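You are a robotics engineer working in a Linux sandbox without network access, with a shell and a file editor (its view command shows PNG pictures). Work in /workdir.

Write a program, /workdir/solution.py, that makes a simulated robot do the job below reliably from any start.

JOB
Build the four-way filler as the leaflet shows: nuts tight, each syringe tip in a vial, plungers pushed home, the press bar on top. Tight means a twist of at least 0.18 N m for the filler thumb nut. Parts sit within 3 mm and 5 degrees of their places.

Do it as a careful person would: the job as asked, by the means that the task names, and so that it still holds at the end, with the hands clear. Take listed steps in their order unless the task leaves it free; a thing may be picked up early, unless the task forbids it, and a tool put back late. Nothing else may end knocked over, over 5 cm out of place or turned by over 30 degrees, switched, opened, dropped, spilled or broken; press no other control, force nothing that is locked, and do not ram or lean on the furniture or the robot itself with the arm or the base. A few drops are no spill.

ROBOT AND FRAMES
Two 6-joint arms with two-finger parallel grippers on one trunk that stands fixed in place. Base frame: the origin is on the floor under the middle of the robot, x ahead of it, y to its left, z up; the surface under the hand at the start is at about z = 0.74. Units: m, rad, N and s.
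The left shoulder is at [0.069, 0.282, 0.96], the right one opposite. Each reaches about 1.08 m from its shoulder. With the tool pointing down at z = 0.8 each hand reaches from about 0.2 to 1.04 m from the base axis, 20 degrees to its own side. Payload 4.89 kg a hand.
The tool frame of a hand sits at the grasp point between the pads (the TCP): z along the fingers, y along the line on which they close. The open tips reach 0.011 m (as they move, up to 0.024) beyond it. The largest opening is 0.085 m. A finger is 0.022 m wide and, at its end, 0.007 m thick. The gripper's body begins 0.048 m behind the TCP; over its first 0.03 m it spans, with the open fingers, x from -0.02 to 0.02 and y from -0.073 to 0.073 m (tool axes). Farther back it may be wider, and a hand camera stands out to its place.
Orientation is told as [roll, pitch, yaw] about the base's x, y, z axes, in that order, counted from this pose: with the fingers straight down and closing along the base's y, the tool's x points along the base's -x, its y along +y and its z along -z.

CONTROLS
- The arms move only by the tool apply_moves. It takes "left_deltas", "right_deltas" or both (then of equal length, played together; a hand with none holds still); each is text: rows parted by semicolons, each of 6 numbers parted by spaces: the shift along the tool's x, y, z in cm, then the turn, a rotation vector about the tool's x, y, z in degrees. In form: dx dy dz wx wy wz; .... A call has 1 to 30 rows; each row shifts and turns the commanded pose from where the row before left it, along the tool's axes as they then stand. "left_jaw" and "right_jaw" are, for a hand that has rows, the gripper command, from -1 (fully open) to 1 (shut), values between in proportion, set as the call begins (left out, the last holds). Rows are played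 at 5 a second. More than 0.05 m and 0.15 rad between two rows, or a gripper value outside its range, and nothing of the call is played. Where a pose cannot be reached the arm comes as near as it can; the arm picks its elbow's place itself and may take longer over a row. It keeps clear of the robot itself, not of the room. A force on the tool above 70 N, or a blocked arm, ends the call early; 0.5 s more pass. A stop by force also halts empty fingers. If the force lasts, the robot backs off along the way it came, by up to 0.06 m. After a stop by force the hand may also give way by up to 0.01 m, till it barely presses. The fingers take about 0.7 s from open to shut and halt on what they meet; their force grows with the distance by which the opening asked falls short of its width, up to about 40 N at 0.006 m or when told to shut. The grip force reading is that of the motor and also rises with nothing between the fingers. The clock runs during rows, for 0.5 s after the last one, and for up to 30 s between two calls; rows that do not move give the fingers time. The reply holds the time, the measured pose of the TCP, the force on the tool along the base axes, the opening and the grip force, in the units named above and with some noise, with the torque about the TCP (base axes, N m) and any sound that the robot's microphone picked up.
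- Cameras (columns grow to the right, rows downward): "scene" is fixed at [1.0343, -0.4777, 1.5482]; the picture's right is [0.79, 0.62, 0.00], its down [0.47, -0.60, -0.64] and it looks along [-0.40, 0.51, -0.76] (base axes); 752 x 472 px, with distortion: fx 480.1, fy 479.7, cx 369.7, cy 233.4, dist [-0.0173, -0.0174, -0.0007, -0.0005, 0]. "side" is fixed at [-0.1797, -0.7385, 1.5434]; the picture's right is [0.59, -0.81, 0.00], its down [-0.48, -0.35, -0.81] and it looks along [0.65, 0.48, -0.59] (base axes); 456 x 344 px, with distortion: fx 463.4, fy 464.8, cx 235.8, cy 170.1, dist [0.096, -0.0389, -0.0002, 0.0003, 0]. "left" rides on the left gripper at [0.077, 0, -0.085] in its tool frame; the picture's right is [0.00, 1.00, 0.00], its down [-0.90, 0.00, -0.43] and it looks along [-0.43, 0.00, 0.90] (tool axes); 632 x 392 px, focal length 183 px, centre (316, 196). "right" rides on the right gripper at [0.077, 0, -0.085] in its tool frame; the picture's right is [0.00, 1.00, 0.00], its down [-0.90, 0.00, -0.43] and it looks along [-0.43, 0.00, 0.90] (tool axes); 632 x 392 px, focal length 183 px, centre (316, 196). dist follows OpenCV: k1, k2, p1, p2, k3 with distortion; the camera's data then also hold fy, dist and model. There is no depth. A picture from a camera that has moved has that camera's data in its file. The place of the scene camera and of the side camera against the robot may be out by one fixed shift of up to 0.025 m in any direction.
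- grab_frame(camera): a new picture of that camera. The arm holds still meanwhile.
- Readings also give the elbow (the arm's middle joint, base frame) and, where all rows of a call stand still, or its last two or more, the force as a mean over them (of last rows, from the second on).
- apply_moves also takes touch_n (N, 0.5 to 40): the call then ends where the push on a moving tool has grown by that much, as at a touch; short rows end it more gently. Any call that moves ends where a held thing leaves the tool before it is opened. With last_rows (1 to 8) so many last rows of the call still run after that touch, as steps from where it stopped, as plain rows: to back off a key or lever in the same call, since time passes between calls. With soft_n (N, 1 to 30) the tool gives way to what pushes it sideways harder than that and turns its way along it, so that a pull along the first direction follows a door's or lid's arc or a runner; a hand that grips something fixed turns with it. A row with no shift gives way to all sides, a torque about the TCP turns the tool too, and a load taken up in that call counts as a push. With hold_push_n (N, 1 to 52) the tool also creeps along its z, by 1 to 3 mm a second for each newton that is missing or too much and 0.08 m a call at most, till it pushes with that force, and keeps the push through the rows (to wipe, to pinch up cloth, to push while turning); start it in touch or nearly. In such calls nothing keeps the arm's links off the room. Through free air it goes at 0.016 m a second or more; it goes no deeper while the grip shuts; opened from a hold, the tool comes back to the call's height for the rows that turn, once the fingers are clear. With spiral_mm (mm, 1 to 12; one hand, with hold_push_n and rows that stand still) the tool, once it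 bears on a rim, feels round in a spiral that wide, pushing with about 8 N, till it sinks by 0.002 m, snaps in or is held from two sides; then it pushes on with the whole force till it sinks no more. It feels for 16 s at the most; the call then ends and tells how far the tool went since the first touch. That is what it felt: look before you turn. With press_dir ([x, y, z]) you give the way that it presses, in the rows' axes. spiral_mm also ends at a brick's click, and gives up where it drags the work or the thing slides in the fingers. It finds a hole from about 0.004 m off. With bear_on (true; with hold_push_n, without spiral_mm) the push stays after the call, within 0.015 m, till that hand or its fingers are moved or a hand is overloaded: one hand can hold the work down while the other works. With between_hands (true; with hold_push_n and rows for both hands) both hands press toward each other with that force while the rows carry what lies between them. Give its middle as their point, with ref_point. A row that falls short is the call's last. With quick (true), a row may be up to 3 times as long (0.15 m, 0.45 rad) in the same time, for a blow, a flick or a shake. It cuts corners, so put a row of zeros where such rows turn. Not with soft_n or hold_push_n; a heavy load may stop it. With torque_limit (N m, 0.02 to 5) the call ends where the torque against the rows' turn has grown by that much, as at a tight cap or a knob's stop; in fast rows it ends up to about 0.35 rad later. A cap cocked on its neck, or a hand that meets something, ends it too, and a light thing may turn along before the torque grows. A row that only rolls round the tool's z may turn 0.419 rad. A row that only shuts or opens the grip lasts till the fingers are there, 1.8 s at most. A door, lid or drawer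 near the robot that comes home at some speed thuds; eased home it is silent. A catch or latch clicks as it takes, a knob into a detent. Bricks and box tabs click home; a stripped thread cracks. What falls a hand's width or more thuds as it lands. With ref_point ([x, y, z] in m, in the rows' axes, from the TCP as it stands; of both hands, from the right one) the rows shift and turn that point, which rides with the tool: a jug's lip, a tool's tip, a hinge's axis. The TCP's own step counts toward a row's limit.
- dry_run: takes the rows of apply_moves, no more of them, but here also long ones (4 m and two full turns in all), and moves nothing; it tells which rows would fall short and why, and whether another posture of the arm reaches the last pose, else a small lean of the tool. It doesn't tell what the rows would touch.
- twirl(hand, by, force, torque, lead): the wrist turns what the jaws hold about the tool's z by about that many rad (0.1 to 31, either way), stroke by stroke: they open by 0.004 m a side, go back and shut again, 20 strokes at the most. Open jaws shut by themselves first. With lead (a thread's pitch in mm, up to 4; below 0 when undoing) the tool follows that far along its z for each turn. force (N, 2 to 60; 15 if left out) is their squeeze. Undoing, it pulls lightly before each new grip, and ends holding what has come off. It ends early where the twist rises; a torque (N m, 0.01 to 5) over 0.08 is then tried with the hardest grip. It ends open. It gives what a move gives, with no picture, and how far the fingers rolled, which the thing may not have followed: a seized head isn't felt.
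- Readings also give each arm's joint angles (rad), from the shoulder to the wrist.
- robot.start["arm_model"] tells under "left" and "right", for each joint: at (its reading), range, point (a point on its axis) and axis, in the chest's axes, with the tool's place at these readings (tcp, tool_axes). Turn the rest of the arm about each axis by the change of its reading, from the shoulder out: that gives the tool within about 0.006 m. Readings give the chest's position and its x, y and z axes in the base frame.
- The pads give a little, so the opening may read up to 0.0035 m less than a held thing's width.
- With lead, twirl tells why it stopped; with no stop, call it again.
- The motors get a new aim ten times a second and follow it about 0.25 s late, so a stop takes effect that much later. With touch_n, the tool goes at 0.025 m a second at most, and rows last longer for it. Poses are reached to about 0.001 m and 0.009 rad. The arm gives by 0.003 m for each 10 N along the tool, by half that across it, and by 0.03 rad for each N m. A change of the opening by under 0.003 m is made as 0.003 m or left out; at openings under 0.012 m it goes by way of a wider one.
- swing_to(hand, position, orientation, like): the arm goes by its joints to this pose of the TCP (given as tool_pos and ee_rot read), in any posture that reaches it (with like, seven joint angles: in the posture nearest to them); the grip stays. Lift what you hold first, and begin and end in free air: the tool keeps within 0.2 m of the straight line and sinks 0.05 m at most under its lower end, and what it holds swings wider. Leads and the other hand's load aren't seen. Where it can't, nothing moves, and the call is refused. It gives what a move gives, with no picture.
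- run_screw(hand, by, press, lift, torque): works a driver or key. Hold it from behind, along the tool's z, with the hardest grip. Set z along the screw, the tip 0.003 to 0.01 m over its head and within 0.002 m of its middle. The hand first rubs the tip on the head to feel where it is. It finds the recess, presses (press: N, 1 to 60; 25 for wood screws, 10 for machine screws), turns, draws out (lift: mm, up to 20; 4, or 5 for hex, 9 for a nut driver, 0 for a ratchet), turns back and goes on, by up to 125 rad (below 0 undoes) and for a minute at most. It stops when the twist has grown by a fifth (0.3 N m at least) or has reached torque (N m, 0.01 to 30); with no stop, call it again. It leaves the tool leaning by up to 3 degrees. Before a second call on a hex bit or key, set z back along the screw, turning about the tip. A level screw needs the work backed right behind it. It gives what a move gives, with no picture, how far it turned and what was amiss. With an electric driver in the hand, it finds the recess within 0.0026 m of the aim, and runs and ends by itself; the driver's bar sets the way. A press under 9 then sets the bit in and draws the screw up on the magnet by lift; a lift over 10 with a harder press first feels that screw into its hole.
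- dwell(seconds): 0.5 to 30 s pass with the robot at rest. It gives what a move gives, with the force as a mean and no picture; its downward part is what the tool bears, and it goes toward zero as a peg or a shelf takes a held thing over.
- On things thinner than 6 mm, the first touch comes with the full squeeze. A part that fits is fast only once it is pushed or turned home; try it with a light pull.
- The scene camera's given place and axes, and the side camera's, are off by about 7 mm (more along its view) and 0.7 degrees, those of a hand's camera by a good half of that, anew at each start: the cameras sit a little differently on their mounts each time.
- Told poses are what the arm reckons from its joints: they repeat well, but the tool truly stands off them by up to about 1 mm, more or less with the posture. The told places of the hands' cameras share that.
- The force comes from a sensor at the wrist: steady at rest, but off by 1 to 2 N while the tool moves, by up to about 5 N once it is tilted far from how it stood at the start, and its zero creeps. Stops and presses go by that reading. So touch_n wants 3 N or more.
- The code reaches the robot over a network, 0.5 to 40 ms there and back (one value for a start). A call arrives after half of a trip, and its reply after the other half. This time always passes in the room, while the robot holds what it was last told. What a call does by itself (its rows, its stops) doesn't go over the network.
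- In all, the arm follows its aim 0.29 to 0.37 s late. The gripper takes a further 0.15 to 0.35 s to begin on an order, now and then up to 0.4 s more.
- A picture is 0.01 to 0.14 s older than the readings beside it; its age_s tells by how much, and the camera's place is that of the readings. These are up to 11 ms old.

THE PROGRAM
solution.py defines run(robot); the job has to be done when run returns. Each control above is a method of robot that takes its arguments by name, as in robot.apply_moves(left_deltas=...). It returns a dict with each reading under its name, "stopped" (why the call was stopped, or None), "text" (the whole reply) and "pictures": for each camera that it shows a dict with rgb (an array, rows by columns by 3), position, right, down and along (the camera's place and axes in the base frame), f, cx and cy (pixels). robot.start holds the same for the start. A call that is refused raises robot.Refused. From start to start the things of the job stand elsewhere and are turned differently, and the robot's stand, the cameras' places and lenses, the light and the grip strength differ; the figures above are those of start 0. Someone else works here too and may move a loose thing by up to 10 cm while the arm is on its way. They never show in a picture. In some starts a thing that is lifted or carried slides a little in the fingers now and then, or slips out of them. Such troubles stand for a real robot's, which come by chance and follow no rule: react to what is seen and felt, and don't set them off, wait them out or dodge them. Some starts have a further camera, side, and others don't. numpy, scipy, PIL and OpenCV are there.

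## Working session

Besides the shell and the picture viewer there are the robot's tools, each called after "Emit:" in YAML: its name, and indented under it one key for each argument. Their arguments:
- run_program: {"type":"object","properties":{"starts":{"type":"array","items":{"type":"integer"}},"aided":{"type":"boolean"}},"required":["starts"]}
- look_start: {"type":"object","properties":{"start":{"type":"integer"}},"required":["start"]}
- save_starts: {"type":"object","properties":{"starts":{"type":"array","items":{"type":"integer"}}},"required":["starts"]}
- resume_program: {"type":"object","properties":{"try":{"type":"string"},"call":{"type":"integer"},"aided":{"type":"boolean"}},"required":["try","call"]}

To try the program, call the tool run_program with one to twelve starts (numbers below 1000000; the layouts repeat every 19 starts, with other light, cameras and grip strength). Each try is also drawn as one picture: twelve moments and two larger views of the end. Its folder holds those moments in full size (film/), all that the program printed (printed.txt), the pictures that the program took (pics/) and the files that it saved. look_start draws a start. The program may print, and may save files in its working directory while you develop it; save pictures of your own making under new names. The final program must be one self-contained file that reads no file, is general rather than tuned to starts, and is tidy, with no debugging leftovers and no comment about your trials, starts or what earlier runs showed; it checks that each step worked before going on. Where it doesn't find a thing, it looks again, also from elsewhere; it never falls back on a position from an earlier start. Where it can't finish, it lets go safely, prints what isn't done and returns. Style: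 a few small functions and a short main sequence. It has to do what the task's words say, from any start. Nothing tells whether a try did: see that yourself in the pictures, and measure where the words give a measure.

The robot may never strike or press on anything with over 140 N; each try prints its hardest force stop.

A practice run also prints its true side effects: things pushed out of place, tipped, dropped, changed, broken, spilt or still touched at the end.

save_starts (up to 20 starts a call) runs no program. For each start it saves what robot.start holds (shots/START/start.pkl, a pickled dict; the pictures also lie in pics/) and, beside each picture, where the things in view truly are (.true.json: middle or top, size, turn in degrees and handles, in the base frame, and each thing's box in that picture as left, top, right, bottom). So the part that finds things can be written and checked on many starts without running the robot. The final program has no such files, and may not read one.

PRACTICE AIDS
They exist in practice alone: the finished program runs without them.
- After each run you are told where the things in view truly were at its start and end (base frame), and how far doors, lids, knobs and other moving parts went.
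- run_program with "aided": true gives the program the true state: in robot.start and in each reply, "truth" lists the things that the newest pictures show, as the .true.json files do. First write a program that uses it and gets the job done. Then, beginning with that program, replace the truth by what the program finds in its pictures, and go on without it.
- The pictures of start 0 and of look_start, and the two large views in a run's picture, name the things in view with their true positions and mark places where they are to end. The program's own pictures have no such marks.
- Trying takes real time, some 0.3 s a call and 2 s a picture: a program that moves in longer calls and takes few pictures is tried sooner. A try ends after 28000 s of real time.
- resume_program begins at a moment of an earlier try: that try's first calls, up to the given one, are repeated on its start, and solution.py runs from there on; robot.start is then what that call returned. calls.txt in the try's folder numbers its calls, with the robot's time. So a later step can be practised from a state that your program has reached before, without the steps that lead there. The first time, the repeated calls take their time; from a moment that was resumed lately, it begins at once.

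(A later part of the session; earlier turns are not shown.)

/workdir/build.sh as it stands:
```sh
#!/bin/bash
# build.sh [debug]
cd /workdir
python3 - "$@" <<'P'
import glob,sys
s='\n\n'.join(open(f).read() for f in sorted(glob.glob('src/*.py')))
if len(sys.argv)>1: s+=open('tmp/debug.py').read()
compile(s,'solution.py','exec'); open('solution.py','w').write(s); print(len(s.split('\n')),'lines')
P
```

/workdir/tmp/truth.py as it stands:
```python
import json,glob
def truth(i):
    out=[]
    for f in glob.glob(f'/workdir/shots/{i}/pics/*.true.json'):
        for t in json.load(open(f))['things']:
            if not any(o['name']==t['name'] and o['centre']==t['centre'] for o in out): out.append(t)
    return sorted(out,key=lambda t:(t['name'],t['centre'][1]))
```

```bash
cd /workdir && cat src/e_job.py; cat tmp/debug.py
```

```text
# ------------------------------------------------------------------ the bench

class Bench:
    """What is known of the table, and the hands that work at it."""

    def __init__(self, robot):
        self.hands = [Hand(robot, "left"), Hand(robot, "right")]
        self.things, self.base = [], None
        self.top = None                     # map of the table's top
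        self.racks, self.felt = np.full((2, *GRID), TABLE, np.float32)

    def relief(self, *without):
        gone = [*without, *(hand.load for hand in self.hands)]
        return Relief([thing for thing in self.things if thing not in gone], np.maximum(self.racks, self.felt))

    def go(self, hand, goal):
        """Brings a hand over a pose, as low as is safe, once the other one is out of the way."""
        relief = self.relief()
        for other in self.hands:
            if other is not hand and apart(other.pose, other.home) > 0.02:
                other.move(*relief.route(other, other.home))
        hand.move(*relief.route(hand, goal))

    def look_around(self, point, count, hands):
        """Close views of a point, by the nearest of the hands."""
        hand = min(hands, key=lambda hand: abs(point[1] - 0.42 * hand.side) + 0.1 * (apart(hand.pose, hand.home) < 0.02))
        hand.opening, views = 0.085, []
        for tool in viewpoints(self.relief(), hand, point, count):
            self.go(hand, tool)
            views.append(hand.look())
        return views

    def add(self, things, views):
        self.things += things
        for view in views:
            view.cover(things)

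    def scan(self):
        """Views of the whole table from above."""
        views = []
        for hand in self.hands:
            hand.opening = 0.085
            stations = [(x, y) for y, order in ((0.48, 1), (0.28, -1), (0.08, 1)) for x in (0.5, 0.69, 0.89)[::order]]
            for x, y in stations:
                self.go(hand, frame((x, y * hand.side, 1.035), pitch=-15 * (x > 0.8)) @ DOWN)
                views.append(hand.look())
        return views

    def survey(self, suspect=None):
        """Finds everything that is not mounted yet; looks closely where a suspect part was last."""
        views = (self.look_around(suspect.middle, 3, self.hands) if suspect else []) + self.scan()
        self.top, bare = find_table(views)
        mounted, self.things = self.mounted, []
        self.add([find_leaflet(views, self.top, bare)], views)
        pose = max(search(views, BASE, 0, False), key=lambda one: one[0])[1]
        if self.base is None:
            self.base = Thing(BASE, fit(views, BASE, pose, LEVEL, reach=6, hands=self.hands)[0])
        self.things += [self.base, *mounted]
        pose = pose @ frame(yaw=180 * (pose[:3, 0] @ self.base.pose[:3, 0] < 0))
        if norm(untwist(inv(pose) @ self.base.pose) * (1, 1, 1, 0, 0, 0.1)) > 0.006:
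            self.shift_base(pose)
        for view in views:
            view.cover([self.base, *mounted])
        for kind in (PLATE, BAR, UPRIGHT, PLUNGER, BARREL, NUT, VIAL):
            count = len(kind.places) - sum(thing.kind is kind for thing in mounted)
            if count:
                found = search(views, kind, count, False)
                if suspect and suspect.kind is kind:
                    found += [refine(views, kind, suspect.pose)] + search(views, kind, count, True)
                elif len(likeliest(kind, found, count)) < count:
                    found += search(views, kind, count, True)
                self.add(likeliest(kind, found, count), views)
        self.racks = find_racks(views)

    def calibrate(self):
        """Learns how each hand's camera sits, from close views of the base."""
        for hand in self.hands:
            views = self.look_around(self.base.middle, 5, [hand])
            self.base.pose, support = fit(views, BASE, self.base.pose, LEVEL, reach=6, hands=[hand])

    def examine(self, part):
        """Finds how a part lies, from several sides."""
        views = self.look_around(part.middle, 3, self.hands)
        for view in views:
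            view.cover([thing for thing in self.things if thing is not part])
        found = [refine(views, part.kind, part.pose)] + search(views, part.kind, -1, False) + search(views, part.kind, -1, True)
        found = likeliest(part.kind, found, 1)
        if not found:
            raise Setback(f"the {part.kind.name} is not where it was")
        part.pose = found[0].pose

    @property
    def mounted(self):
        return [thing for thing in self.things if thing.seat is not None]

    def shift_base(self, pose):
        self.base.pose = pose
        for thing in self.mounted:
            thing.pose = pose @ thing.seat

    def track_base(self, view, load):
        """Follows the filler in a close view, by its plate once that is on."""
        guide = next((thing for thing in self.mounted if thing.kind is PLATE), self.base)
        view.hide([load] + [thing for thing in self.mounted if thing.middle[2] > guide.middle[2] or thing.kind is BARREL])
        pose, support = fit([view], guide.kind, guide.pose, LEVEL, reach=4)
        if support < 0.4:
            raise Setback("the base is not where it was")
        self.shift_base(pose @ inv(guide.pose) @ self.base.pose)


# ------------------------------------------------------------------ handling

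LATTICE = sorted((np.array([i + j / 2, j * 0.866]) for i, j in product(range(-5, 6), repeat=2)), key=norm)[:55]
PADS = frame((0, 0, 0.015))


def pick(bench, part, grip, leeway=0.012):
    """Takes hold of a part, after a last look at it."""
    hand = grip.hand
    hand.opening = grip.width + leeway
    bench.go(hand, grip.start @ grip.tool)
    score, pose = refine([hand.look()], part.kind, grip.start, level=True)
    if score < 0.5 or apart(pose, grip.start) > 0.012:
        raise Setback(f"the {part.kind.name} is not where it was")
    part.pose, tool = pose, pose @ grip.tool
    hand.move(shifted(tool, z=hand.aim[2, 3] - tool[2, 3]))
    hand.lower(tool, 5, slow=0.003)
    if hand.pose[2, 3] > tool[2, 3] + 0.003:
        for finger in gripper(hand.gap)[:2]:
            corners = carry(hand.pose, finger)
            fill(bench.felt, cells(corners), corners[:, 2].min() + 0.005)
        raise Setback(f"the fingers met something over the {part.kind.name}")
    hand.set_jaws(0)
    if not -0.004 < hand.gap - grip.width < 0.0025:
        hand.set_jaws(grip.width + leeway)
        raise Setback(f"the fingers did not close on the {part.kind.name}")
    askew = untwist(inv(hand.pose @ PADS) @ tool @ PADS) * (1, 0, 1, 0, 1, 0)
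    hand.load, hand.hold = part, PADS @ twist(askew) @ inv(grip.tool @ PADS)


def release(bench, hand, leeways=(0.03, 0.016)):
    """Opens the fingers as wide as there is room for."""
    near = widened(bench.relief().all, 0.002)
    roomy = [more for more in leeways if depth(near, carry(hand.pose, hand_skin(round(1000 * (hand.gap + more))))) < 0]
    part, hand.load = hand.load, None
    part.pose = hand.pose @ hand.hold
    hand.set_jaws(hand.gap + max(roomy, default=0.008 if leeways else 0.005))


def see_load(hand, view):
    """Finds whether the part has shifted in the fingers."""
    kind, start = hand.load.kind, hand.pose @ hand.hold
    pose, support = fit([view], kind, start, IN_HAND, hand.pose @ PADS)
    if kind is PLUNGER or norm(Thing(kind, pose).middle - Thing(kind, start).middle) > 0.002:
        hand.hold = inv(hand.pose) @ pose
    hand.load.pose = hand.pose @ hand.hold


def peck(hand, tool, entry, play):
    """Feels for a seat around the tool pose in which the part would be home; returns the true one."""
    for offset in LATTICE:
        rim_ = shifted(tool, *offset * play, entry)
        over = max(rim_[2, 3] + 0.003, hand.aim[2, 3] + 0.002 * offset.any())
        hand.move(shifted(hand.aim, z=over - hand.aim[2, 3]), shifted(rim_, z=over - rim_[2, 3]))
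        hand.lower(shifted(rim_, z=-0.0045), 3, slow=0.008)
        if hand.pose[2, 3] < rim_[2, 3] - 0.003:
            return shifted(rim_, z=-entry)
    raise Setback(f"the {hand.load.kind.name} did not go into its seat")


def insert(bench, part, grip, seat):
    """Carries the part over its seat, feels it in and lets go."""
    hand, kind, goal = grip.hand, part.kind, inv(bench.base.pose) @ grip.goal
    bench.go(hand, grip.goal @ inv(hand.hold))
    view = hand.look()
    see_load(hand, view)
    if kind is not PLATE:
        bench.track_base(view, part)
    tool = peck(hand, bench.base.pose @ goal @ inv(hand.hold), kind.entry, kind.play)
    if hand.lower(shifted(tool, z=grip.short or -0.004), 6, slow=0.008) and not grip.short:
        raise Setback(f"there is no seat under the {kind.name}")
    release(bench, hand)
    part.pose = bench.base.pose @ seat


def set_down(bench, hand, pose):
    """Puts what the hand holds on the table or into a rack."""
    kind = hand.load.kind
    bench.go(hand, pose @ inv(hand.hold))
    see_load(hand, hand.look())
    tool = pose @ inv(hand.hold)
    if standing(kind, pose) and pose[2, 3] > TABLE + 0.003:
        tool = peck(hand, tool, 0.026, 0.001)
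    hand.lower(shifted(tool, z=-0.004), 3, slow=0.008)
    release(bench, hand)


def let_go(bench, origin):
    """Puts back what a hand still holds."""
    for hand in bench.hands:
        with suppress(Setback):
            if hand.load:
                set_down(bench, hand, origin)
        if hand.load:
            release(bench, hand)


def press(hand, part):
    """Feels with the shut fingertips that a part is home, and pushes it there if it is not."""
    kind = part.kind
    top = part.pose[:3, 3] + (0, 0, kind.points[:, 2].max())
    tip = np.array([np.clip(-0.07 * hand.aim[2, 0], -0.011, 0.011), 0, fingertip(0)])
    tool = shifted(hand.aim, *(top - carry(hand.aim, tip[None])[0]))
    hand.snapped = False
    hand.move(shifted(hand.aim, z=tool[2, 3] + 0.016 - hand.aim[2, 3]))
    hand.set_jaws(0)
    if hand.gap > 0.003:
        hand.set_jaws(hand.gap + 0.01)
        part.pose = shifted(part.pose, z=0.016)
        raise Setback(f"the {kind.name} stands high over its seat")
    hand.move(shifted(tool, z=0.016))
    missed = hand.lower(shifted(tool, z=-0.004), 4, slow=0.009)
    for force in (20, 35, 50) if kind is PLUNGER else (8, 15):
        if missed or (hand.snapped if kind is PLUNGER else hand.pose[2, 3] < tool[2, 3] + 0.0015):
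            break
        hand.play([hand.aim] * 8, hold_push_n=force, press_dir=list(-hand.aim[2, :3]))
    proud = hand.pose[2, 3] - tool[2, 3]
    hand.move(shifted(hand.pose, z=0.02))
    hand.aim = hand.pose
    if missed or not -0.003 < proud < 0.002:
        part.pose = shifted(part.pose, z=max(proud, 0))
        raise Setback(f"the {kind.name} is not in its seat")


def tighten(hand, nut):
    """Runs a nut that sits on its stud down the thread till it is tight."""
    hand.set_jaws(0.036)
    hand.move(shifted(hand.aim, *(nut.pose[:2, 3] - hand.aim[:2, 3])))
    for _ in range(6):
        hand.read(hand.robot.twirl(hand=hand.name, by=31, force=15, torque=0.25, lead=1.0))
        hand.opening = hand.gap
        if "twist" in hand.stopped:
            nut.pose = shifted(nut.pose, z=-0.006)
            return
    raise Setback("the nut did not get tight")


def drag_base(bench):
    """Draws the base nearer where the arms could not turn the nuts on it."""
    for _ in range(6):
        if shortfall(bench.base.pose) < 0.003:
            return
        grip = plan_drag(bench.relief(bench.base), bench.top, bench.hands, bench.base.pose)
        hand = grip.hand
        pick(bench, bench.base, grip, leeway=0.005)
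        hand.move(shifted(hand.aim, z=0.0005))
        hand.move(grip.goal @ inv(hand.hold), step=0.008)
        hand.play([hand.aim] * 4, soft_n=1)
        release(bench, hand, ())
        views = bench.look_around(bench.base.middle, 2, [hand])
        bench.base.pose = max(search(views, BASE, -1, False), key=lambda one: one[0])[1]


def mount(bench, kind, place):
    """Brings one part of a kind into its seat, with new attempts after a setback."""
    seat = frame((place / 1000, 0, kind.level))
    for _ in range(8):
        loose = [thing for thing in bench.things if thing.kind is kind and thing.seat is None]
        part = min(loose, key=lambda thing: apart(thing.pose, bench.base.pose @ seat), default=None)
        origin = None
        try:
            if part is None:
                raise Setback(f"no {kind.name} is to be seen")
            if not standing(kind, part.pose):
                bench.examine(part)
            grip = plan(bench.relief(part), bench.top, bench.hands, part, bench.base.pose @ seat)
            pick(bench, part, grip)
            origin = part.pose
            if not grip.seated:
                set_down(bench, grip.hand, grip.goal)
                continue
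            insert(bench, part, grip, seat)
            if kind is NUT:
                tighten(grip.hand, part)
            press(grip.hand, part)
            part.seat = inv(bench.base.pose) @ part.pose
            return
        except Setback as setback:
            print(setback)
            let_go(bench, origin)
            bench.survey(part)
    raise Setback(f"the {kind.name} is not mounted")


def run(robot):
    bench = Bench(robot)
    try:
        bench.survey()
        bench.calibrate()
        drag_base(bench)
        for kind in PARTS:
            for place in kind.places:
                mount(bench, kind, place)
    except Setback as setback:
        print("Not done:", setback)
    for hand in bench.hands:
        bench.go(hand, hand.home)


# ---- development logging
import pickle as _pk, sys as _sys, traceback as _tb, time as _tm
np.set_printoptions(suppress=True, linewidth=200, precision=1)
_D = dict(truth=[], n=0, views=[], fits=[], t=0, calls=0, depth=0)
_logf = open('log.txt', 'w')
def _log(*a): print(f"{_D['calls']:4d} {_D['t']:5.0f}", *a, file=_logf, flush=True)
def _mm(v): return np.array2string(np.asarray(v) * 1000, precision=1, suppress_small=True)
_print = print
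def print(*a, **k):
    if 'file' not in k: _log('PRINT', *a)
    _print(*a, **k)
def _true(kind, pose, truth=None):
    pts = kind.points; c = carry(pose, ((pts.min(0) + pts.max(0)) / 2)[None])[0]
    T = [t for t in (truth or _D['truth'] or []) if t['name'].split()[-1] == kind.name]
    if not T: return ''
    t = min(T, key=lambda t: norm(c - t['centre']))
    return f"err{_mm(c - t['centre'])} tilt {lean(pose):.1f}/{t['tilt']}" + (f" yaw {(heading(pose) - t['yaw'] + 90) % 180 - 90:.1f}" if kind.turns == 2 else '')
class _Robot:
    def __init__(s, r): s.r = r; s.start = r.start; s.Refused = r.Refused
    def __getattr__(s, n):
        def f(**k):
            _D['calls'] += 1
            o = getattr(s.r, n)(**k); _D['t'] = o.get('t', _D['t']); _D['last'] = o
            if 'truth' in o and n == 'grab_frame': _D['truth'] = o['truth']
            if _D['calls'] > 2500: raise RuntimeError('too many calls')
            heard = [l for l in o['text'].split('\n') if 'heard' in l]
            if heard or n == 'twirl' or (o.get('stopped') and ('touch_n' not in k or 'left the' in o['stopped'])):
                _log('  *', n, (o.get('stopped') or '')[:110], *heard, *[l[:150] for l in o['text'].split('\n') if n == 'twirl' and 'roll' in l])
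            return o
        return f
_look = Hand.look
def _l(s):
    v = _look(s); v.no = len(_D['views'])
    _D['views'].append(dict(hand=s.name, pose=s.pose, gap=s.gap, eye=s.eye, truth=_D['truth'], call=_D['calls'], colour=s.table_colour)); return v
Hand.look = _l
_fit = fit
def fit(views, kind, start, spread, axes=None, reach=5, floor=0.0, hands=()):
    pose, sup = _fit(views, kind, start, spread, axes, reach, floor, hands)
    who = _sys._getframe(1).f_code.co_name; who = _sys._getframe(2).f_code.co_name if who == 'refine' else who
    if who not in ('search', '<listcomp>'):
        _D['fits'].append(dict(who=who, views=[v.no for v in views], kind=kind.name, start=start, spread=spread, axes=axes, reach=reach, floor=floor, pose=pose))
        mv = Thing(kind, pose).middle - Thing(kind, start).middle
        _log(f'  fit {who} {kind.name} v{views[-1].no} sup {sup:.2f} pl {plainness(views, kind, pose):.2f} moved{_mm(mv)}', _true(kind, pose), *[_mm(untwist(h.eye)) for h in hands])
    return pose, sup
def _wrap(name, after=None, before=None, owner=None):
    g = owner.__dict__[name] if owner else globals()[name]
    def f(*a, **k):
        if before: _log(name, before(*a, **k))
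        r = g(*a, **k)
        if after: _log(name, after(r, *a, **k))
        return r
    setattr(owner, name, f) if owner else globals().__setitem__(name, f)
_wrap('mount', before=lambda b, k, p: f'======== {k.name} {p}')
_gs = lambda g, *a: f'{g.hand.name} w{g.width*1000:.0f} tilt {180-lean(g.start@g.tool):.0f}/{180-lean(g.goal@g.tool):.0f} seated {g.seated} short {g.short*1000:.0f} from{_mm(g.start[:3,3])} lean {lean(g.start):.0f} to{_mm(g.goal[:3,3])}'
_wrap('plan', _gs); _wrap('plan_drag', _gs)
_wrap('pick', lambda r, b, p, g, **k: f'gap {g.hand.gap*1000:.1f} off{_mm(untwist(g.hand.hold @ g.tool)[:3])}')
_lower = Hand.lower
def _lo(s, goal, force, slow=0.006):
    r = _lower(s, goal, force, slow); _D.setdefault('low', []).append(f"{(s.pose[2,3]-goal[2,3])*1000:.1f}{'' if r else '!'}"); return r
Hand.lower = _lo
def _lows(): return ' '.join(_D.pop('low', []))
_peck = peck
def peck(hand, tool, entry, play):
    _lows(); rec = dict(who='peck', kind=hand.load.kind.name, views=[len(_D['views']) - 1], tool=tool, hold=hand.hold, found=None); _D['fits'].append(rec)
    try: r = _peck(hand, tool, entry, play)
    finally: l = _lows().split(); _log('  peck', len(l), *l[-4:])
    rec['found'] = hand.pose; rec['n'] = len(l)
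    _log('  in at', _mm(r[:2, 3] - tool[:2, 3]), 'tool axes', _mm((inv(tool) @ r)[:2, 3])); return r
_wrap('release', before=lambda b, h, *a: f"{_lows()} F{_D['last'].get(h.name+'_ft_force')} M{_D['last'].get(h.name+'_moment')}")
_wrap('press', lambda r, *a: _lows())
_lik = likeliest
def likeliest(kind, found, count):
    r = _lik(kind, found, count); more = _lik(kind, found, count + 1)
    sc = lambda t: max(s for s, p in found if p is t.pose)
    _sys._getframe(1).f_code.co_name == 'survey' and _D.get('lf') == (kind, len(found)) or _log('  found', kind.name, *[f'{sc(t):.2f}{_mm(t.middle).replace(" ",",").replace(",,",",")}L{lean(t.pose):.0f}' for t in more], _true(kind, r[0].pose) if count == 1 and r else ''); _D['lf'] = (kind, len(found)); return r
_run = run
def run(robot):
    t0 = _tm.time()
    try: _run(_Robot(robot))
    except Exception: _log(_tb.format_exc()); _print(_tb.format_exc()[-600:])
    _log('END', f'{_tm.time()-t0:.0f}s real')
    _pk.dump((_D['views'], _D['fits']), open('dbg.pkl', 'wb'))
```

```bash
cd /workdir && cat tmp/t7.py tmp/data.py; nproc; ls runs | tail -5; du -sh runs; df -h . | tail -1
```

```text
import sys; sys.path.insert(0,'tmp')
from data import *
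m=lib('a','b','c','d')
runs=[Run(m,d) for d in sorted(glob.glob('runs/024_*'))]
for kind in (m.NUT,m.BAR,m.PLATE,m.PLUNGER):
    for who in ('examine','see_load','pick'):
        E=[]
        for R in runs:
            for f in R.F:
                if f['kind']==kind.name and f['who']==who:
                    vs=[R.view(i,R.V[i]['eye']) for i in f['views']]
                    if who=='examine':
                        s,p=m.refine(vs,kind,f['start'])
                    else: p,s=m.fit(vs,kind,f['start'],f['spread'],f['axes'],f['reach'],f['floor'])
                    e,t=R.true(kind,p,max(f['views']))
                    if t and np.linalg.norm(e)<.01: E.append(f"({np.hypot(*e[:2])*1000:.1f} {e[2]*1000:+.1f} {m.lean(p):.1f}/{t['tilt']} s{s:.2f})")
        print(kind.name,who,*E)
import sys,glob,json,cv2,numpy as np
sys.path.insert(0,'/workdir/tmp')
from truth import truth
np.set_printoptions(suppress=True,linewidth=170,precision=3)
def pic(f):
    d=json.load(open(f.replace('.png','.json'))); d['rgb']=cv2.imread(f)[:,:,::-1].copy(); d['file']=f; return d
def survey(i):
    d=glob.glob(f'/workdir/runs/02[23]_start{i}')[0]
    return [pic(f) for f in sorted(glob.glob(d+'/pics/*.png')) if '/000_' not in f]
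def things(i,n): return [t for t in truth(i) if t['name'].split()[-1]==n]
def tpose(t):
    from scipy.spatial.transform import Rotation as R
    T=np.eye(4); T[:3,:3]=R.from_euler('z',t['yaw'],degrees=True).as_matrix(); T[:3,3]=t['centre']; return T
def lib(*names):
    import types
    m=types.ModuleType('sol'); sys.modules['sol']=m
    src=''.join(open(f).read()+'\n\n' for f in sorted(glob.glob('/workdir/src/*.py')) if f.split('/')[-1][0] in names)
    open('/workdir/tmp/_lib.py','w').write(src)
    exec(compile(src,'/workdir/tmp/_lib.py','exec'),m.__dict__); return m
class FakeHand:
    def __init__(s,name): s.name=name; s.eye=np.eye(4); s.gap=0.085; s.table_colour=np.array([100,120,145.]); s.side=1 if name=='left' else -1
CAM=np.eye(4); CAM[:3]=np.array([[0,1,0],[-0.9026,0,-0.4305],[-0.4305,0,0.9026],[0.077,0,-0.085]]).T
def mkview(m,d,H,gap=0.085):
    h=H['left' if '_left' in d['file'] else 'right']; C=np.eye(4); C[:3]=np.array([d[k] for k in ('right','down','along','position')]).T
    h.pose=C@np.linalg.inv(CAM); h.gap=gap; v=m.View(d,h); v.rgb=d['rgb']; v.file=d['file']; return v
def hands(): return {n:FakeHand(n) for n in ('left','right')}
def draw(m,v,kind,pose,im=None,sc=1,col=(255,0,255)):
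    im=cv2.resize(v.rgb,None,fx=sc,fy=sc,interpolation=cv2.INTER_CUBIC) if im is None else im
    for u in m.outline(v,kind,pose)[2]: cv2.circle(im,tuple(int(x) for x in np.round((u+.5)*sc-.5)),0 if sc<3 else 1,col,-1)
    return im
def save(f,im): cv2.imwrite(f,np.ascontiguousarray(im[:,:,::-1]))
import pickle
class Run:
    def __init__(s,m,d):
        s.m=m; s.d=d; s.V,s.F=pickle.load(open(d+'/dbg.pkl','rb'))
        s.files=sorted((f for f in glob.glob(d+'/pics/*.png') if '/000_' not in f),key=lambda f:int(f.split('/')[-1].split('_')[0]))
        s.K={k.name:k for k in (m.LEAFLET,m.BASE,*m.PARTS)}
    def view(s,i,eye=None):
        r=s.V[i]; h=FakeHand(r['hand']); h.pose=r['pose']; h.gap=r['gap']; h.table_colour=r['colour']
        h.eye=[v for v in s.V if v['hand']==r['hand']][-1]['eye'] if eye is None else eye
        d=pic(s.files[i]); v=s.m.View(d,h); v.rgb=d['rgb']; v.truth=r['truth']; v.no=i; v.tool=r['pose']; return v
    def true(s,kind,pose,i):
        pts=kind.points; c0=(pts.min(0)+pts.max(0))/2; c=s.m.carry(pose,c0[None])[0]
        T=[t for t in s.V[i]['truth'] or [] if t['name'].split()[-1]==kind.name]
        if not T: return None,None
        t=min(T,key=lambda t:np.linalg.norm(c-t['centre'])); return c-t['centre'],t
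def crop(m,v,kind,poses,size=60,sc=5,img=None):
    c=v.project(m.Thing(kind,poses[0]).middle[None])[0][0]; x0,y0=np.round(c-size/2).astype(int)
    src=v.rgb if img is None else img
    im=cv2.warpAffine(src,np.float32([[sc,0,-x0*sc+(sc-1)/2],[0,sc,-y0*sc+(sc-1)/2]]),(int(size*sc),int(size*sc)),flags=cv2.INTER_CUBIC)
    for p,col in zip(poses,((255,0,255),(0,255,0),(0,255,255))):
        for u in m.outline(v,kind,p)[2]: cv2.circle(im,tuple(int(x) for x in np.round((u-(x0,y0)+.5)*sc-.5)),1,col,-1)
    return im
def grid(ims,cols):
    ims=list(ims)
    while len(ims)%cols: ims.append(ims[0]*0)
    return np.vstack([np.hstack(ims[i:i+cols]) for i in range(0,len(ims),cols)])
2
023_start17
023_start18
024_start18
024_start3
024_start7
577M	runs
/dev/vda        252G  2.1G   80G   3% /
```

```bash
cd /workdir && for d in 15.5 17 18 19; do sed -i -E "s/holes=\[disc\([0-9.]+, 0, 8, x\) for x in ROW\]/holes=[disc($d, 0, 8, x) for x in ROW]/" src/b_shapes.py; echo == $d; python3 tmp/t7.py | grep plate; done
```

```text
== 15.5
plate examine (0.4 -0.0 0.0/0 s1.41) (0.8 +0.1 0.0/0 s1.46) (0.3 -0.2 0.0/0 s1.41)
plate see_load (2.2 +0.3 0.4/2 s0.88) (1.3 +0.6 0.2/1 s0.88) (2.4 +0.3 0.1/2 s0.83)
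plate pick (0.3 +0.4 2.0/0 s0.69) (0.9 +0.5 1.7/0 s0.71) (0.4 +0.3 1.8/0 s0.72)
== 17
plate examine (0.4 -0.1 0.0/0 s1.72) (0.8 +0.1 0.0/0 s1.76) (0.3 -0.2 0.0/0 s1.73)
plate see_load (1.5 +0.4 0.4/2 s0.98) (0.6 +0.4 0.2/1 s0.94) (1.6 +0.1 0.1/2 s0.97)
plate pick (1.3 +0.4 2.0/0 s0.89) (0.7 +0.5 1.7/0 s0.99) (0.8 +0.3 1.8/0 s0.90)
== 18
plate examine (0.3 -0.0 0.0/0 s1.78) (0.8 +0.1 0.0/0 s1.80) (0.2 -0.2 0.0/0 s1.80)
plate see_load (0.9 +0.3 0.4/2 s1.00) (0.5 +0.3 0.2/1 s0.96) (1.1 -0.0 0.2/2 s0.96)
plate pick (0.4 +0.4 2.0/0 s0.96) (0.8 +0.5 1.7/0 s0.98) (0.1 +0.3 1.8/0 s0.91)
== 19
plate examine (0.3 +0.0 0.0/0 s1.78) (0.9 +0.2 0.0/0 s1.76) (0.3 -0.1 0.0/0 s1.79)
plate see_load (0.4 +0.0 0.4/2 s1.00) (0.9 +0.0 0.2/1 s0.92) (0.6 -0.3 0.3/2 s0.96)
plate pick (0.2 +0.4 2.0/0 s0.99) (1.0 +0.5 1.7/0 s0.98) (0.4 +0.3 1.8/0 s0.98)
```

```bash
cd /workdir && sed -i -E "s/holes=\[disc\([0-9.]+, 0, 8, x\) for x in ROW\]/holes=[disc(18.5, 0, 8, x) for x in ROW]/" src/b_shapes.py && ./build.sh debug
```

```text
1238 lines
```

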